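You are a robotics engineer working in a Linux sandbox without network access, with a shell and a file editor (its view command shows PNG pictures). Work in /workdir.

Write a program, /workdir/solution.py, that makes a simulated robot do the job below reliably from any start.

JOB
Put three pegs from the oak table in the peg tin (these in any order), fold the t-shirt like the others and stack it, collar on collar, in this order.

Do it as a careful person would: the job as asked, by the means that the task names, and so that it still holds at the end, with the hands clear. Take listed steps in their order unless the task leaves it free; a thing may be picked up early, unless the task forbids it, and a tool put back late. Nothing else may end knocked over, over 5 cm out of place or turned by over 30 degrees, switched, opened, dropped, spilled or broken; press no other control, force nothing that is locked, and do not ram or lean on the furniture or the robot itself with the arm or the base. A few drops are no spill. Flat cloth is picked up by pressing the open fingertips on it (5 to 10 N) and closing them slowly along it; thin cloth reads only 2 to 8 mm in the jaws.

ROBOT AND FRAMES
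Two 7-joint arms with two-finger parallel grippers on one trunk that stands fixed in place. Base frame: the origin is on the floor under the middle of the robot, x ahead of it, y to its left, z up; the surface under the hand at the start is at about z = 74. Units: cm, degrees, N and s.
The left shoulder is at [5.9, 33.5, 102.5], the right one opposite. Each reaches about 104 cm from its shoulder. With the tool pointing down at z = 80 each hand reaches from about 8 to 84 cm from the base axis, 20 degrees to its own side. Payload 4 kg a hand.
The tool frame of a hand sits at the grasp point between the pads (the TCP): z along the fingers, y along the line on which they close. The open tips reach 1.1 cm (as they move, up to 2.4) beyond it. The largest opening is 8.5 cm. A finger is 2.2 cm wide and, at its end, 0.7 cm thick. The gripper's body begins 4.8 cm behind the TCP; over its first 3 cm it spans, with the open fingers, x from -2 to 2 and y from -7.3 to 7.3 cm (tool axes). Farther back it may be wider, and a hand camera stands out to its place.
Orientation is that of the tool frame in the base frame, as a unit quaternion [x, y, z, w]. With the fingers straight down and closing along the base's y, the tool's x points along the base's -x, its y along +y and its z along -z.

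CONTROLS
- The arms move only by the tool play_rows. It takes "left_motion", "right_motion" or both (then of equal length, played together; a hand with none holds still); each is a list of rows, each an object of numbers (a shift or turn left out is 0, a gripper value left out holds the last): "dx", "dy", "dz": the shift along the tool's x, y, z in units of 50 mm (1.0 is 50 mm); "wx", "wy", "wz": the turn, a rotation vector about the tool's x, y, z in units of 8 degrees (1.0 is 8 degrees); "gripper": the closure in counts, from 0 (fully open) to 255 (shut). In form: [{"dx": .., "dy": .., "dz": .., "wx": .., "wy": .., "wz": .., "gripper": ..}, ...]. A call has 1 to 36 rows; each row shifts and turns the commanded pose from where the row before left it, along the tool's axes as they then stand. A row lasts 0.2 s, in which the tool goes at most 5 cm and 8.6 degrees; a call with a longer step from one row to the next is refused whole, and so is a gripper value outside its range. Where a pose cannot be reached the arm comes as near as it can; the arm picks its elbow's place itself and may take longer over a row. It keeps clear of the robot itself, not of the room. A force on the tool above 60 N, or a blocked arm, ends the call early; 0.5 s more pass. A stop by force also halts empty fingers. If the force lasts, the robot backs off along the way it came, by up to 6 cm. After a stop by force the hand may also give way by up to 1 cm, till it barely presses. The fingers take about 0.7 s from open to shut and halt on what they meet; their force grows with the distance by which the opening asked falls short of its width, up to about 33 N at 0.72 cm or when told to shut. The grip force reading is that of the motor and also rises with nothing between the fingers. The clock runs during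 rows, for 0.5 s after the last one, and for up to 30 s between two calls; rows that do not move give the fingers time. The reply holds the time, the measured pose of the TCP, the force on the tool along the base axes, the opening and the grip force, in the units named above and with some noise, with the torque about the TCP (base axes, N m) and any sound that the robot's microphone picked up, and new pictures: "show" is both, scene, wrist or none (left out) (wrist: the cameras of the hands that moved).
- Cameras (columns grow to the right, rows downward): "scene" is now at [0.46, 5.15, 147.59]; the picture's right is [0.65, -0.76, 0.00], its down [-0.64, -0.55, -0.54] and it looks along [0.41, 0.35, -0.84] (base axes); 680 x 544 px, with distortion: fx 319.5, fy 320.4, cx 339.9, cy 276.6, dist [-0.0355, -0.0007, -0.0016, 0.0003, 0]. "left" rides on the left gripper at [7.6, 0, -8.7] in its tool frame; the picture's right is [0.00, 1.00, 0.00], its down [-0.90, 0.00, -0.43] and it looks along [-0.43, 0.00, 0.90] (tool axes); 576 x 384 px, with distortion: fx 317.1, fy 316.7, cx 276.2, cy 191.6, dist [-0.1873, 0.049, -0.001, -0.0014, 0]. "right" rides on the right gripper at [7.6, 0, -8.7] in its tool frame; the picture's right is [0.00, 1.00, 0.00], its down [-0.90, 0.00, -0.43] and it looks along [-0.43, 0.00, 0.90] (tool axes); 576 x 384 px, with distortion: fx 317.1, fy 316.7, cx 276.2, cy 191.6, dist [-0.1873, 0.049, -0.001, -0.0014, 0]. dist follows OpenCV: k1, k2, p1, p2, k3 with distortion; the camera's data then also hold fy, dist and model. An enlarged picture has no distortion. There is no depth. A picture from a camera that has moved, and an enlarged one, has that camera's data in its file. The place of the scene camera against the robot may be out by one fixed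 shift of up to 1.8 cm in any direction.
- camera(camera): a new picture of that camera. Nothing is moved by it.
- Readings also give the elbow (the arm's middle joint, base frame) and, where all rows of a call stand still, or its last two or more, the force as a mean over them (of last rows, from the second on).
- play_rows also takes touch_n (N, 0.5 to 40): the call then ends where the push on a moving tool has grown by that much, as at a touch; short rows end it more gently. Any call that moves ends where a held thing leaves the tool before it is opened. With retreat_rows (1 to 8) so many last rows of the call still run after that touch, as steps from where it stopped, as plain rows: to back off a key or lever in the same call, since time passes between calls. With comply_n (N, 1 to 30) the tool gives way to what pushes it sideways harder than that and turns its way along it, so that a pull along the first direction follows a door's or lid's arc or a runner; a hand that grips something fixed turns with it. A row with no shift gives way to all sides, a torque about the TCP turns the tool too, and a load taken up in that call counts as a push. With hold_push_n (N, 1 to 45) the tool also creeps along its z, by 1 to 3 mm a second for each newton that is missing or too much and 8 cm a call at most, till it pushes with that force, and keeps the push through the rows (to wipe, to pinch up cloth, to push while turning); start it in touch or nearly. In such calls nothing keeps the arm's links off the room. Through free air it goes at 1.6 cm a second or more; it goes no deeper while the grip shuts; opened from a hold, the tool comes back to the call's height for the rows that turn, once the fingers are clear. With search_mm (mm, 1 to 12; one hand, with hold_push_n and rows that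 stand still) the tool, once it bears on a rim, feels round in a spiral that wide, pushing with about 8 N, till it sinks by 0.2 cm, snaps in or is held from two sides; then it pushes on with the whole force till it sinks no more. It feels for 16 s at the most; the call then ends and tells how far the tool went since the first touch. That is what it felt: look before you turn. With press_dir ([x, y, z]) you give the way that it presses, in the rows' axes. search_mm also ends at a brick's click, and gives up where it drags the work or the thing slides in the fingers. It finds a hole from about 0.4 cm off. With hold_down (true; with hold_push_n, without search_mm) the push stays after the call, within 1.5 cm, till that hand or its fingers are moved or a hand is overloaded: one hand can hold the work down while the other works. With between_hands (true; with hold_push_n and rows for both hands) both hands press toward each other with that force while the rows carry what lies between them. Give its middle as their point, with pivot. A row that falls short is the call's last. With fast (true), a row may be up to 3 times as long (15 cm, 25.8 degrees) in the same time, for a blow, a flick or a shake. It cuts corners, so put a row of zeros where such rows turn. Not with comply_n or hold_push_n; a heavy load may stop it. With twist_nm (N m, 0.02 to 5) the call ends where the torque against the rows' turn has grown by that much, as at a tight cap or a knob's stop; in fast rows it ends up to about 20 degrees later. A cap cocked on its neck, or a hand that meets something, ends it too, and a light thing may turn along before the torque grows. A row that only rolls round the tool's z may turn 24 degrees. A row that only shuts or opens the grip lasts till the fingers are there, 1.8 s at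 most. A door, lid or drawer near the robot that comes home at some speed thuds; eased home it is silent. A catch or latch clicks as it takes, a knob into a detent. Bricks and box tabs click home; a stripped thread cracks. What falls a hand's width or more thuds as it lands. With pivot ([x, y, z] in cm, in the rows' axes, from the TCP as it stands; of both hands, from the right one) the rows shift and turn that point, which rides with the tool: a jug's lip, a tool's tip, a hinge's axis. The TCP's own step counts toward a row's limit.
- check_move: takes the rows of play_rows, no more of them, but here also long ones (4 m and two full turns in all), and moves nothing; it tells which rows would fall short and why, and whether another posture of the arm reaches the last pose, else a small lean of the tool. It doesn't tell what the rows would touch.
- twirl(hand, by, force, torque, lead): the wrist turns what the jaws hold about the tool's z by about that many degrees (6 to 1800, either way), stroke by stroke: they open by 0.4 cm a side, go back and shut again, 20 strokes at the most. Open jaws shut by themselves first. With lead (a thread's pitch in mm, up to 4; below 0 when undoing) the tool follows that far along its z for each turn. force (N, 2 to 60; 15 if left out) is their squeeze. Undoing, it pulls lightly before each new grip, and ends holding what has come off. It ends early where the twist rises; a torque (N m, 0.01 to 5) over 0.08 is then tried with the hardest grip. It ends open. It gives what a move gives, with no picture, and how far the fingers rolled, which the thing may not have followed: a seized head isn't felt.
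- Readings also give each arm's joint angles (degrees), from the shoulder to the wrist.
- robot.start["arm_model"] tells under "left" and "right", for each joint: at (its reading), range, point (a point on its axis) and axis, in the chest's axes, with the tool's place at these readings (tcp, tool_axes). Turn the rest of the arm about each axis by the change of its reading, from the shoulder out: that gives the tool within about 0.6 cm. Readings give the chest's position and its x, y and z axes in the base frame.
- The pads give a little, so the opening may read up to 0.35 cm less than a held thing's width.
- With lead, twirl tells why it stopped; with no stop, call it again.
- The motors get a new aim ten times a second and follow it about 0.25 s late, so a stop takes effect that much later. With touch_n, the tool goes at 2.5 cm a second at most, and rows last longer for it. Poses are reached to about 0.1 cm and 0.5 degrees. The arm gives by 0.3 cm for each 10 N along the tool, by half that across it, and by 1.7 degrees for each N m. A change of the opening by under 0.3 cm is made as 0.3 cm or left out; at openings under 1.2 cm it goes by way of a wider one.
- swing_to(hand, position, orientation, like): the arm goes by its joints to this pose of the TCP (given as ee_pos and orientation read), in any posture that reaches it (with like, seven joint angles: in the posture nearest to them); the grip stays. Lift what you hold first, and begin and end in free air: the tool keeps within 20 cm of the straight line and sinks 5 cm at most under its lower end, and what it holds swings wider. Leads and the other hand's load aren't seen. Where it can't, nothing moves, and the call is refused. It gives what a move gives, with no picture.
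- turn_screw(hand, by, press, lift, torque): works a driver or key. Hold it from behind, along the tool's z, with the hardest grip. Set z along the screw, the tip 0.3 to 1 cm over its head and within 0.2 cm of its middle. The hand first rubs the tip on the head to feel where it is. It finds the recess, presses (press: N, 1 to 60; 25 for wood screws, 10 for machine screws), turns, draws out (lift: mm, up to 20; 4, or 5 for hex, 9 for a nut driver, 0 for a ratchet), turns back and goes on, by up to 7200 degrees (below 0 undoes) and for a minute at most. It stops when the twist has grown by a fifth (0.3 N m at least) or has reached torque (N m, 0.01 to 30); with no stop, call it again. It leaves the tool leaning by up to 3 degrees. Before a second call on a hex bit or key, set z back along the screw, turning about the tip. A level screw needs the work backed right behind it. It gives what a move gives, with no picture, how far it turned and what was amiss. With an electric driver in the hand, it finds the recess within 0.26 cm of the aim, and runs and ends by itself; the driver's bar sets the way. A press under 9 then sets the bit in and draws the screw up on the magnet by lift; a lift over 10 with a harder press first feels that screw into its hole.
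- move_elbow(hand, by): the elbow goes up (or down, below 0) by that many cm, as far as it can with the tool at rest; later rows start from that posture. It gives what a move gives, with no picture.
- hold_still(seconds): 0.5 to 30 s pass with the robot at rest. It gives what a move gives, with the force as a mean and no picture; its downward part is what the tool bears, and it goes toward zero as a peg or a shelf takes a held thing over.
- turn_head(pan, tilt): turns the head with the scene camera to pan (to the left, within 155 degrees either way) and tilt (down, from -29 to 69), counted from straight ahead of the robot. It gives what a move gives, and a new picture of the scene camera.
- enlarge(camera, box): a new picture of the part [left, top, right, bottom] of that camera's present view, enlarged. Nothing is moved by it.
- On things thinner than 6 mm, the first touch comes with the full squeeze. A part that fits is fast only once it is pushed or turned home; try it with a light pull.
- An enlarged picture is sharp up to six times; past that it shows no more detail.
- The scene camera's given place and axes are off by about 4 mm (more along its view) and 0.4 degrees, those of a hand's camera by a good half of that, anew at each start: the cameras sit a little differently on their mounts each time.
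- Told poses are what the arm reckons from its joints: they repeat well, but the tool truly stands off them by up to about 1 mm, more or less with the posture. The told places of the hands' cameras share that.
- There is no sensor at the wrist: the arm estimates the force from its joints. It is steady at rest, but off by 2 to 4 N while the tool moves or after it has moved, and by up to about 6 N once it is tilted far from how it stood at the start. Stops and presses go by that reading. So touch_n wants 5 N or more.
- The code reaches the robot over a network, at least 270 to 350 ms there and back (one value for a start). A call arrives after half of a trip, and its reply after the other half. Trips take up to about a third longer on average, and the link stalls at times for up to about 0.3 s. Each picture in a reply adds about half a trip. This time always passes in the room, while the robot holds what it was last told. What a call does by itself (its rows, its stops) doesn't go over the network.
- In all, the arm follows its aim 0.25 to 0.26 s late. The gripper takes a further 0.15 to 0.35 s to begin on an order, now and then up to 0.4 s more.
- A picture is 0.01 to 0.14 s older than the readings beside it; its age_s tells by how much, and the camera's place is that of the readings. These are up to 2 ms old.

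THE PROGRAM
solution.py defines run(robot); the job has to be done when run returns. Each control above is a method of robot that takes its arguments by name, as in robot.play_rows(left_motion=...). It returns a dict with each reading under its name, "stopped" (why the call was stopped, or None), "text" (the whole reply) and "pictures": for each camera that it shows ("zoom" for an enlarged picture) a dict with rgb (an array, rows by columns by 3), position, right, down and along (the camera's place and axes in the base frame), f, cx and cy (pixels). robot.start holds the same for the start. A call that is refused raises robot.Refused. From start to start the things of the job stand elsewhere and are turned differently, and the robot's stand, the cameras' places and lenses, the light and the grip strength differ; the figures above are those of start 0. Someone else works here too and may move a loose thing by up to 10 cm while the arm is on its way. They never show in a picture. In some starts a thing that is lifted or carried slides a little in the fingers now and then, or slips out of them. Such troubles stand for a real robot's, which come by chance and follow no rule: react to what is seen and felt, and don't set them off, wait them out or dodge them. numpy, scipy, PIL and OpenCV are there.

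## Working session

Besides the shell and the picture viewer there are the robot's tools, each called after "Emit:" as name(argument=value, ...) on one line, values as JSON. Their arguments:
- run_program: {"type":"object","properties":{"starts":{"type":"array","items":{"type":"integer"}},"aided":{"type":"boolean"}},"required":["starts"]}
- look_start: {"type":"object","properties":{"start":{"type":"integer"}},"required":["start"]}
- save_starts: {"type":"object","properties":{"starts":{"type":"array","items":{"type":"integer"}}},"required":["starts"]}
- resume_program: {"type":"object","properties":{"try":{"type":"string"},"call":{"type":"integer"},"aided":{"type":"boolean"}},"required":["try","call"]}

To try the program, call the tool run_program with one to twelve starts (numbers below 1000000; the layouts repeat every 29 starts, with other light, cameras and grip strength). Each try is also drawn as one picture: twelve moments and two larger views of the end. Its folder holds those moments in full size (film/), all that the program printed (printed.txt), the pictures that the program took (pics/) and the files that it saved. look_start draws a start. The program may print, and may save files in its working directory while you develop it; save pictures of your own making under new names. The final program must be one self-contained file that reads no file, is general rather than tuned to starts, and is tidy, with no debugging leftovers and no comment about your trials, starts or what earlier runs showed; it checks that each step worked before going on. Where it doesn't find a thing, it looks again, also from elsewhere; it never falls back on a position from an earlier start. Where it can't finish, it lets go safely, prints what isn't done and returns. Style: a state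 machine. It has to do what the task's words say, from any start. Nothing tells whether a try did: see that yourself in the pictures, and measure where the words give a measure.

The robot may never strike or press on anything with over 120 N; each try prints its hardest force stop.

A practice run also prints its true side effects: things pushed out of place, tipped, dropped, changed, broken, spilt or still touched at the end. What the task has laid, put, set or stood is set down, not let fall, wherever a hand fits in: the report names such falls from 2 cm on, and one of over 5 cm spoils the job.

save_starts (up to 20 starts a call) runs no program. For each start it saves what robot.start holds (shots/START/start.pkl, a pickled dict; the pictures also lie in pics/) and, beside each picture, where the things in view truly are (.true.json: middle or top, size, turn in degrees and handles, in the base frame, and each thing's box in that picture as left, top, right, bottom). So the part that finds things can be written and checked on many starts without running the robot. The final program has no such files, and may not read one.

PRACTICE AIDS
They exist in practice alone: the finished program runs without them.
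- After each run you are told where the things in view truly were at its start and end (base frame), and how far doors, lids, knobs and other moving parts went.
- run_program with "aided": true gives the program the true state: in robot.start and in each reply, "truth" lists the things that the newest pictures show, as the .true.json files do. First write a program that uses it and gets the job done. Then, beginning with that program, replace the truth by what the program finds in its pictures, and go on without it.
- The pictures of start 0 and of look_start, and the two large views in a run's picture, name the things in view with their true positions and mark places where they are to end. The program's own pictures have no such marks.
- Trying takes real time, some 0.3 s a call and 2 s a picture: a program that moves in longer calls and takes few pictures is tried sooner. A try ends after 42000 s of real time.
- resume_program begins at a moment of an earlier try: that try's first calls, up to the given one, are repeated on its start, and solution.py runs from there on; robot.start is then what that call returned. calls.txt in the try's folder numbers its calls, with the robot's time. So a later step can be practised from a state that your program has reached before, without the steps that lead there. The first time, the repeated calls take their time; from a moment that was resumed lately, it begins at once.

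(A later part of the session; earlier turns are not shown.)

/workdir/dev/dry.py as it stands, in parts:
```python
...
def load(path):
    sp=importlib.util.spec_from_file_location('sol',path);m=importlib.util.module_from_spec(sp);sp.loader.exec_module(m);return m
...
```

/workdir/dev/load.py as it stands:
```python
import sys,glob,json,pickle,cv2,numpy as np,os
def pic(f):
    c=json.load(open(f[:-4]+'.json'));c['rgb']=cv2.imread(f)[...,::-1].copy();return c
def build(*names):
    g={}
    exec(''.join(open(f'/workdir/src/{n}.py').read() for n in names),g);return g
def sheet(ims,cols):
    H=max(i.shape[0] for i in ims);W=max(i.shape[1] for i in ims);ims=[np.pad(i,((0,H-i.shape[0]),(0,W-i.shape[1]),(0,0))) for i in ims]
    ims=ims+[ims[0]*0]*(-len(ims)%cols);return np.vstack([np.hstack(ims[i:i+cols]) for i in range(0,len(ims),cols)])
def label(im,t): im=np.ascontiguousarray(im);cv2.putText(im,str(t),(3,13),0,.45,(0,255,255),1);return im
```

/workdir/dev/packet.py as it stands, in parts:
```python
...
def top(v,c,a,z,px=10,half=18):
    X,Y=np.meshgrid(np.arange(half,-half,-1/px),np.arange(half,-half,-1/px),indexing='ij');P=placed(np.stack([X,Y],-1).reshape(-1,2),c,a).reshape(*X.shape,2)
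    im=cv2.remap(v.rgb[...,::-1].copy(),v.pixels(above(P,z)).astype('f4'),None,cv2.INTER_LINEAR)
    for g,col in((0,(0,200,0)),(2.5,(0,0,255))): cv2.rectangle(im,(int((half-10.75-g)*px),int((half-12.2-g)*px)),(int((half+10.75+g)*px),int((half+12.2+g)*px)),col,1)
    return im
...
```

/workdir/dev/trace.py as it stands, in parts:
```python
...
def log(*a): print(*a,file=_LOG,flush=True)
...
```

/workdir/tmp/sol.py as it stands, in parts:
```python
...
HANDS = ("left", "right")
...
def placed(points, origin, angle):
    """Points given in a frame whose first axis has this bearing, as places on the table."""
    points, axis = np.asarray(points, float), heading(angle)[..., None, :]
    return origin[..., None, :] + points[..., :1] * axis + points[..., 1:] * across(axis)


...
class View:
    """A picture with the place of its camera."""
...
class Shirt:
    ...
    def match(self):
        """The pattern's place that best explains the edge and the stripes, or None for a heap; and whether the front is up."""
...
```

```bash
cd /workdir; export OMP_NUM_THREADS=1 OPENBLAS_NUM_THREADS=1; for s in 35 70 30 51 39; do echo "--- $s"; grep -h "widths\|== pinch\|== lay (\|pile_below\|overhangs\|!! fold\|== take_off" runs/016_start$s/log.txt | tail -14 | cut -c1-170; done; python - <<'E'
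import sys;sys.path.insert(0,'dev')
from load import *
globals().update(build('arms','view','scene','shirt'))
from packet import top
ims=[]
for n in (35,70,30,51,39):
    d=f'runs/016_start{n}';last=None
    for f in sorted(glob.glob(d+'/st*.pkl')):
        s=pickle.load(open(f,'rb'));k,p=list(s['pictures'].items())[0]
        if k in HANDS and p['position'][2]>112: last=s,p
    s,p=last;T=[t for t in s['truth'] if t['name']=='folded white t-shirt'];W=[t for t in s['truth'] if t['name']=='white t-shirt'][0]
    t=max(T,key=lambda t:t['centre'][2]);c,a=np.array(t['centre'][:2]),t['yaw']+90.
    rel=lambda q:placed(np.array(q)[...,:2].reshape(-1,2)-c,np.zeros(2),-a).round(1).tolist()
    print(n,c,a,'corners',rel(W['corners']),'own',rel(W['own_corners']),'neck',rel(W['neck']),'top',W['top_z'])
    ims.append(label(top(View(p),c,a,5.0,px=11),n))
cv2.imwrite('tmp/a.png',sheet(ims,3))
E
```

```text
--- 35
   widths [25.4, 24.6, 24.1, 23.2, 26.4, 27.6, 28.4, 28.8, 29.0, 32.8, 34.5, 36.0, 35.4, 34.3, 30.8] crooked 0.3 2.2
!! fold_second_side: the first side fold is not straight, or the rest is not flat
== pinch ('r/l', [52.9, 16.2], -32.4, 36.4, 0.3)
== lay ('cost', 5.3, 'end', [[46.5, 46.0], -102.4, 1.0], 'back', -12.4)
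== pinch ('r/l', [52.8, 44.2], -88.5, 41.1, 0.2)
== lay ('cost', 6.8, 'end', [[49.5, 27.0], -78.5, 1.0], 'back', 11.5)
   widths [27.6, 27.7, 27.6, 27.5, 27.6, 27.6, 27.6, 27.5, 27.7, 28.2, 32.3, 34.0, 35.4, 35.8, 32.4] crooked 0.3 1.7
== pinch ('r/l', [66.1, 30.0], -78.0, 43.2, 0.8)
== lay ('cost', 1.7, 'end', [[66.6, 30.1], -78.0, 1], 'back', -168.0)
   widths [20.8, 20.8, 20.8, 20.6, 20.5, 20.5, 20.3, 20.3, 20.1, 19.7, 20.1, 20.1, 20.3, 20.1, 20.0] crooked 0.3 0.4
   pile_below -> [[61.2, -13.1], 27.2] 0.0s
== pinch ('l/r', [59.0, 27.2], 14.8, 13.3, 1.8)
== lay ('cost', 5.0, 'end', [[53.3, -17.2], 117.2, 5.5], 'back', 27.2)
   overhangs -> [[1.2, 1.2], [-0.5, 0.8]] 0.0s
--- 70
   widths [21.5, 21.9, 22.3, 22.4, 22.3, 22.5, 22.3, 22.3, 22.1, 22.1, 21.8, 22.0, 21.9, 21.5, 21.4] crooked 0.5 0.2
!! fold_onto_pile: the strip is 21.4 to 22.5 cm wide
== pinch ('r/l', [44.9, 0.0], -21.9, 37.5, 0.1)
== lay ('cost', 3.5, 'end', [[45.0, -6.0], -11.9, 1.0], 'back', 78.1)
== pinch ('l/r', [50.6, 9.8], -10.9, 42.4, 0.6)
== lay ('cost', 2.0, 'end', [[48.0, 23.0], 24.1, 1.0], 'back', -65.9)
   widths [28.0, 28.0, 28.1, 28.0, 27.9, 27.9, 27.8, 27.8, 27.9, 28.0, 33.8, 35.5, 36.6, 36.9, 33.0] crooked 0.2 1.8
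== pinch ('l/r', [55.4, 6.8], 22.8, 42.5, 0.1)
== lay ('cost', 0.5, 'end', [[55.6, 6.3], 22.8, 1], 'back', 112.8)
   widths [20.7, 20.8, 20.7, 20.8, 20.8, 20.7, 20.4, 20.2, 19.9, 19.9, 19.8, 19.9, 20.2, 20.3, 20.5] crooked 0.1 0.2
   pile_below -> [[63.8, -31.2], 23.7] 0.0s
== pinch ('l/r', [52.6, 14.5], 113.5, 13.4, 1.8)
== lay ('cost', 2.6, 'end', [[55.7, -34.7], 113.7, 5.5], 'back', 23.7)
   overhangs -> [[1.5, 1.1], [-0.3, 2.5]] 0.0s
--- 30
== lay ('cost', 1.4, 'end', [[66.5, -3.0], 61.9, 1.0], 'back', 151.9)
== pinch ('l/r', [39.3, 6.4], 77.9, 41.8, 0.1)
== lay ('cost', 1.8, 'end', [[53.5, 16.5], 17.9, 1.0], 'back', -72.1)
   widths [27.7, 27.9, 27.7, 27.9, 27.9, 27.9, 27.6, 27.3, 26.9, 26.4, 31.4, 33.4, 35.1, 35.7, 31.2] crooked 0.2 2.0
== pinch ('l/r', [59.8, 1.0], 18.7, 42.5, 0.3)
== lay ('cost', 0.9, 'end', [[60.0, 0.5], 18.7, 1], 'back', 108.7)
   widths [19.9, 19.7, 19.8, 19.7, 19.6, 19.6, 19.5, 19.6, 19.6, 19.6, 19.4, 19.3, 19.1, 19.2, 19.3] crooked 0.2 0.1
   pile_below -> [[64.7, -52.7], 1.7] 0.0s
== pinch ('l/r', [57.9, 8.6], 109.1, 13.1, 1.9)
== lay ('cost', 8.1, 'end', [[55.8, -53.0], 91.7, 5.5], 'back', 1.7)
   overhangs -> [[1.8, 1.1], [-0.4, 1.5]] 0.0s
== take_off_pile
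== pinch ('r', [64.5, -52.7], -83.3, 0.0, 0.1)
== lay ('cost', 0.4, 'end', [[41.5, -33.0], -18.3, 1.0], 'back', 71.7)
--- 51
== lay ('cost', 2.7, 'end', [[73.0, 23.5], 61.1, 1.0], 'back', 151.1)
== pinch ('l/r', [48.2, 31.7], 77.7, 40.4, 0.0)
== lay ('cost', 3.4, 'end', [[57.0, 32.5], 2.7, 1.0], 'back', -87.3)
   widths [27.4, 27.4, 27.3, 27.4, 27.2, 27.0, 27.1, 27.1, 27.6, 28.1, 33.9, 35.9, 37.6, 37.3, 32.9] crooked 0.2 2.0
== pinch ('l/r', [57.4, 14.8], 3.0, 44.0, 0.4)
== lay ('cost', 0.8, 'end', [[57.4, 14.3], 3.0, 1], 'back', 93.0)
   widths [20.6, 20.9, 20.8, 20.9, 20.9, 20.9, 20.7, 20.6, 20.7, 20.7, 20.3, 20.4, 20.3, 20.2, 20.1] crooked 0.2 0.2
   pile_below -> [[63.6, -27.3], -4.6] 0.0s
== pinch ('l/r', [58.0, 22.9], 94.1, 14.1, 1.2)
== lay ('cost', 2.1, 'end', [[54.7, -26.6], 85.4, 5.5], 'back', -4.6)
   overhangs -> [[0.6, 1.3], [-0.2, 2.6]] 0.0s
== take_off_pile
== pinch ('l', [64.4, -27.1], 268.9, 0.0, 0.6)
== lay ('cost', 0.9, 'end', [[41.0, 12.5], 313.9, 1.0], 'back', 403.9)
--- 39
== lay ('cost', 2.6, 'end', [[78.5, 20.5], -108.5, 1.0], 'back', -198.5)
== pinch ('r/l', [53.8, 32.4], -123.0, 39.9, 0.0)
== lay ('cost', 4.6, 'end', [[40.0, 23.0], -83.0, 1.0], 'back', 7.0)
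   widths [28.0, 31.6, 32.4, 30.9, 29.1, 28.6, 28.0, 27.6, 27.0, 27.0, 32.8, 34.3, 36.4, 35.5, 31.6] crooked 0.2 2.1
== pinch ('r/l', [57.4, 24.4], -84.1, 41.8, 0.2)
== lay ('cost', 0.5, 'end', [[57.8, 24.5], -84.1, 1], 'back', -174.1)
   widths [18.9, 19.2, 19.0, 18.9, 18.9, 18.9, 18.9, 18.9, 19.0, 19.2, 19.2, 19.4, 19.5, 20.0, 20.2] crooked 1.0 0.9
   pile_below -> [[75.0, -15.8], 17.1] 0.0s
== pinch ('l/r', [48.4, 22.3], 6.3, 12.5, 2.1)
== lay ('cost', 6.1, 'end', [[66.5, -18.4], 107.1, 5.5], 'back', 17.1)
   overhangs -> [[2.1, 1.3], [-0.3, 1.4]] 0.0s
== take_off_pile
== pinch ('l', [75.4, -15.6], -69.0, 0.0, 0.5)
== lay ('cost', 0.7, 'end', [[38.5, 9.0], -29.0, 1.0], 'back', 61.0)
35 [ 61.3 -13.3] 29.0 corners [[-10.7, 9.4], [-10.9, -8.3], [9.5, -11.7], [10.5, 11.5]] own [[10.4, 5.2], [12.5, -6.7], [5.9, -0.9], [5.0, -1.5]] neck [[11.7, 0.3]] top 81.9
70 [ 63.8 -31. ] 26.0 corners [[-10.4, 9.5], [-11.3, -10.0], [10.4, -14.2], [11.1, 11.4]] own [[10.9, 5.6], [11.2, -6.2], [9.2, -0.9], [6.7, -0.5]] neck [[12.3, -2.9]] top 81.4
30 [ 64.4 -52.7] 3.0 corners [[-9.3, 9.6], [-11.3, -8.7], [12.3, -9.7], [12.2, 8.6]] own [[12.1, 4.6], [8.2, -5.6], [7.1, -3.1], [3.7, -0.6]] neck [[12.3, -0.8]] top 82.6
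51 [ 63.8 -27.1] -3.0 corners [[-11.4, -9.4], [10.7, -12.7], [10.4, 11.4], [-11.0, 10.0]] own [[10.0, 3.4], [10.1, -7.4], [5.5, -0.1], [4.3, 1.3]] neck [[11.9, -1.5]] top 81.7
39 [ 75.  -15.5] 18.0 corners [[-10.3, 10.1], [-10.8, -8.9], [7.7, -12.7], [11.1, 9.6]] own [[10.5, 2.3], [10.2, -1.3], [5.2, 0.2], [2.3, 6.0]] neck [[13.0, -1.0]] top 82.8
```

View /workdir/tmp/a.png

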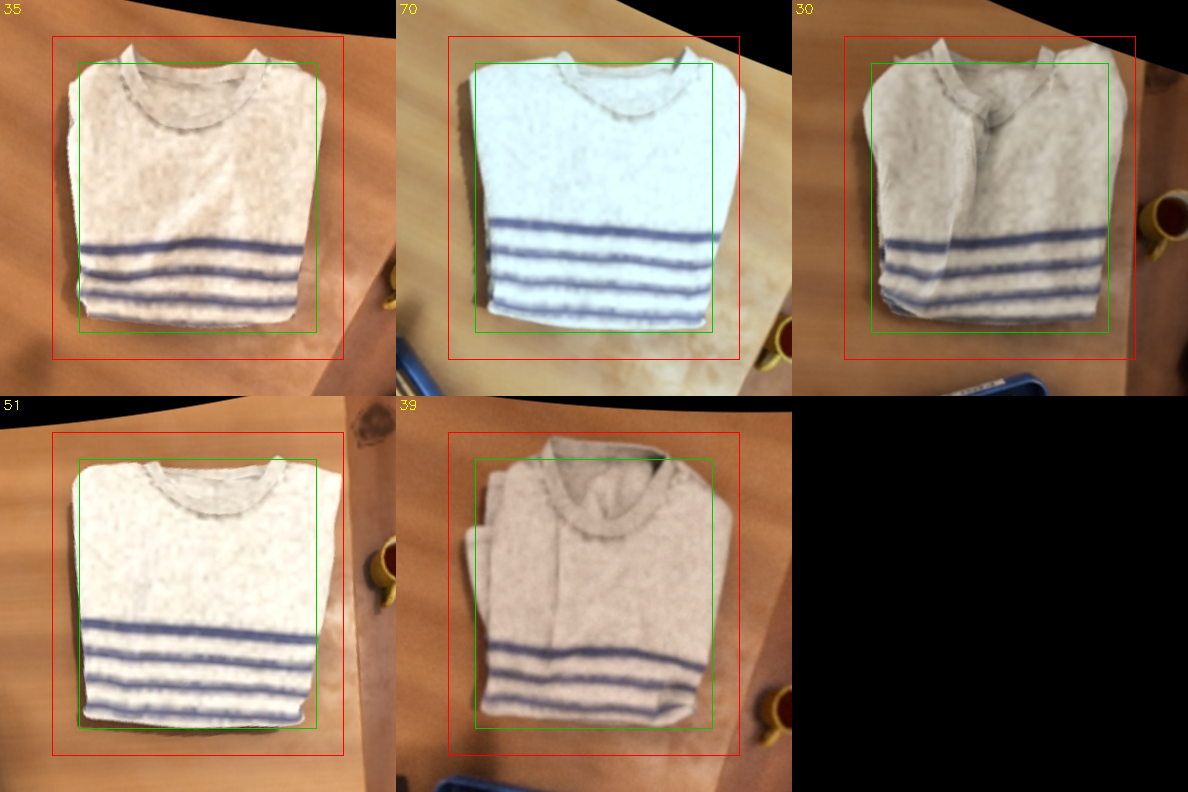

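```bash
cd /workdir; export OMP_NUM_THREADS=1 OPENBLAS_NUM_THREADS=1; python - <<'E'
import sys;sys.path.insert(0,'dev')
from load import *
import re
ims=[]
for d in ['016_start35','016_start70','016_start30','016_start51','016_start39','013_start36','013_start43','013_start32']:
    L=open(f'runs/{d}/log.txt').read().split('\n');i=max(k for k,l in enumerate(L) if l.startswith('== lay (') and '5.5]' in l)
    n=int(re.match(r'#(\d+)',L[i+2])[1]);s=pickle.load(open(f'runs/{d}/st{n:03d}.pkl','rb'));im=s['pictures']['zoom']['rgb'][...,::-1]
    ims.append(label(cv2.resize(im,None,fx=500/max(im.shape),fy=500/max(im.shape),interpolation=cv2.INTER_AREA),d))
    if d.endswith(('51','30')): print('\n'.join(l[:230] for l in L[i-7:i+5]))
cv2.imwrite('tmp/a.png',sheet(ims,4))
E
```

```text
#136 play_rows8 ['fast'] t=385.0 real=4948 r:[20.4, -76.7, 104.1] ln16 j3=-12 F[-1.2, -0.3, -0.7] o8.53 
== pinch ('l/r', [57.9, 8.6], 109.1, 13.1, 1.9)
#137 play_rows17 ['fast'] t=390.0 real=4958 l:[55.7, 14.8, 88.9] ln32 j3=-50 F[-1.3, 1.3, 0.5] o7.04 r:[59.8, 2.1, 88.7] ln16 j3=-26 F[-1.4, -1.8, -0.6] o7.04 
#138 play_rows3 [] t=392.1 real=4963 l:[55.4, 16.0, 76.6] ln24 j3=-42 F[-1.6, 2.0, 0.2] o7.04 r:[60.1, 2.4, 76.2] ln7 j3=-20 F[0.3, -2.4, 0.1] o7.04 
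#139 play_rows5 [] t=393.9 real=4985 l:[55.8, 14.7, 74.0] ln24 j3=-38 F[-1.3, 2.3, 3.2] o7.08 r:[60.1, 2.6, 73.8] ln7 j3=-21 F[-1.0, -1.2, 6.4] o7.08 
#140 play_rows1 [] t=394.9 real=5007 l:[55.9, 14.7, 73.9] ln24 j3=-38 F[-2.0, 1.6, 4.2] o7.08 r:[60.1, 2.6, 73.8] ln7 j3=-21 F[-1.0, -1.2, 6.5] o7.08 
#141 play_rows14 [] t=398.5 real=5096 l:[56.0, 14.8, 74.6] ln24 j3=-39 F[-0.4, 1.1, 4.9] o0.6 r:[60.3, 2.5, 74.6] ln7 j3=-21 F[-1.2, -1.0, 6.7] o0.8 
== lay ('cost', 8.1, 'end', [[55.8, -53.0], 91.7, 5.5], 'back', 1.7)
#142 play_rows21 [] t=404.9 real=5252 l:[74.7, -45.8, 101.2] ln88 j3=70 F[-1.7, -0.4, 0.6] o0.44 r:[75.3, -59.0, 101.1] ln39 j3=-31 F[-0.4, 1.2, 2.0] o0.72 
#143 enlarge
   TRUE [[78.3, -45.1, 79.3], [76.0, -56.6, 81.4], [76.8, -54.5, 84.3], [76.1, -52.0, 87.2]] [78.7, -52.1, 80.3] 0.12 103.2
#144 play_rows15 [] t=410.8 real=5389 l:[54.0, -43.9, 87.7] ln52 j3=-21 F[-2.1, 0.0, 1.2] o3.0 r:[54.6, -60.3, 88.0] ln24 j3=-34 F[-1.2, -0.2, 0.9] o3.04 
#113 play_rows12 ['fast'] t=324.0 real=4025 r:[20.5, -76.8, 104.1] ln16 j3=1 F[0.1, 1.6, -0.6] o8.53 
== pinch ('l/r', [58.0, 22.9], 94.1, 14.1, 1.2)
#114 play_rows18 ['fast'] t=329.3 real=4040 l:[57.5, 29.9, 89.1] ln16 j3=-33 F[-0.5, -0.6, 0.9] o7.0 r:[58.7, 15.5, 88.9] ln32 j3=-20 F[-1.4, -2.4, -1.5] o7.04 
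#115 play_rows4 [] t=331.7 real=4046 l:[57.5, 30.1, 76.3] ln7 j3=-25 F[0.3, -1.4, -0.5] o7.0 r:[58.5, 15.4, 76.6] ln15 j3=-10 F[-1.3, -0.6, 0.3] o7.04 
#116 play_rows5 [] t=333.5 real=4081 l:[57.6, 29.9, 73.7] ln7 j3=-24 F[-0.1, -0.6, 4.2] o7.04 r:[58.6, 15.8, 73.9] ln15 j3=-10 F[-1.3, -0.6, 2.2] o7.08 
#117 play_rows1 [] t=334.6 real=4117 l:[57.6, 29.9, 73.7] ln7 j3=-23 F[-0.7, -0.3, 4.7] o7.04 r:[58.6, 15.9, 73.9] ln15 j3=-10 F[-1.5, -1.3, 5.4] o7.08 
#118 play_rows14 [] t=338.3 real=4261 l:[57.7, 29.9, 74.5] ln7 j3=-24 F[0.9, -0.6, 6.7] o0.69 r:[58.7, 15.8, 74.7] ln15 j3=-10 F[-2.3, -0.1, 6.6] o0.8 
== lay ('cost', 2.1, 'end', [[54.7, -26.6], 85.4, 5.5], 'back', -4.6)
#119 play_rows18 [] t=343.5 real=4427 l:[79.7, -21.5, 101.0] ln59 j3=-16 F[1.1, -1.0, -2.3] o0.69 r:[78.3, -35.4, 101.2] ln39 j3=-24 F[-1.3, -0.1, -1.6] o0.76 
#120 enlarge
   TRUE [[79.8, -25.0, 81.3], [78.0, -34.0, 80.5], [76.7, -28.3, 85.2], [77.4, -26.6, 86.5]] [80.8, -29.3, 80.3] 0.09 103.6
#121 play_rows17 [] t=349.2 real=4567 l:[54.1, -18.2, 88.0] ln24 j3=-28 F[1.3, -1.0, 0.4] o2.95 r:[53.3, -34.3, 87.8] ln16 j3=-17 F[-1.8, -0.3, -0.2] o3.04 
```

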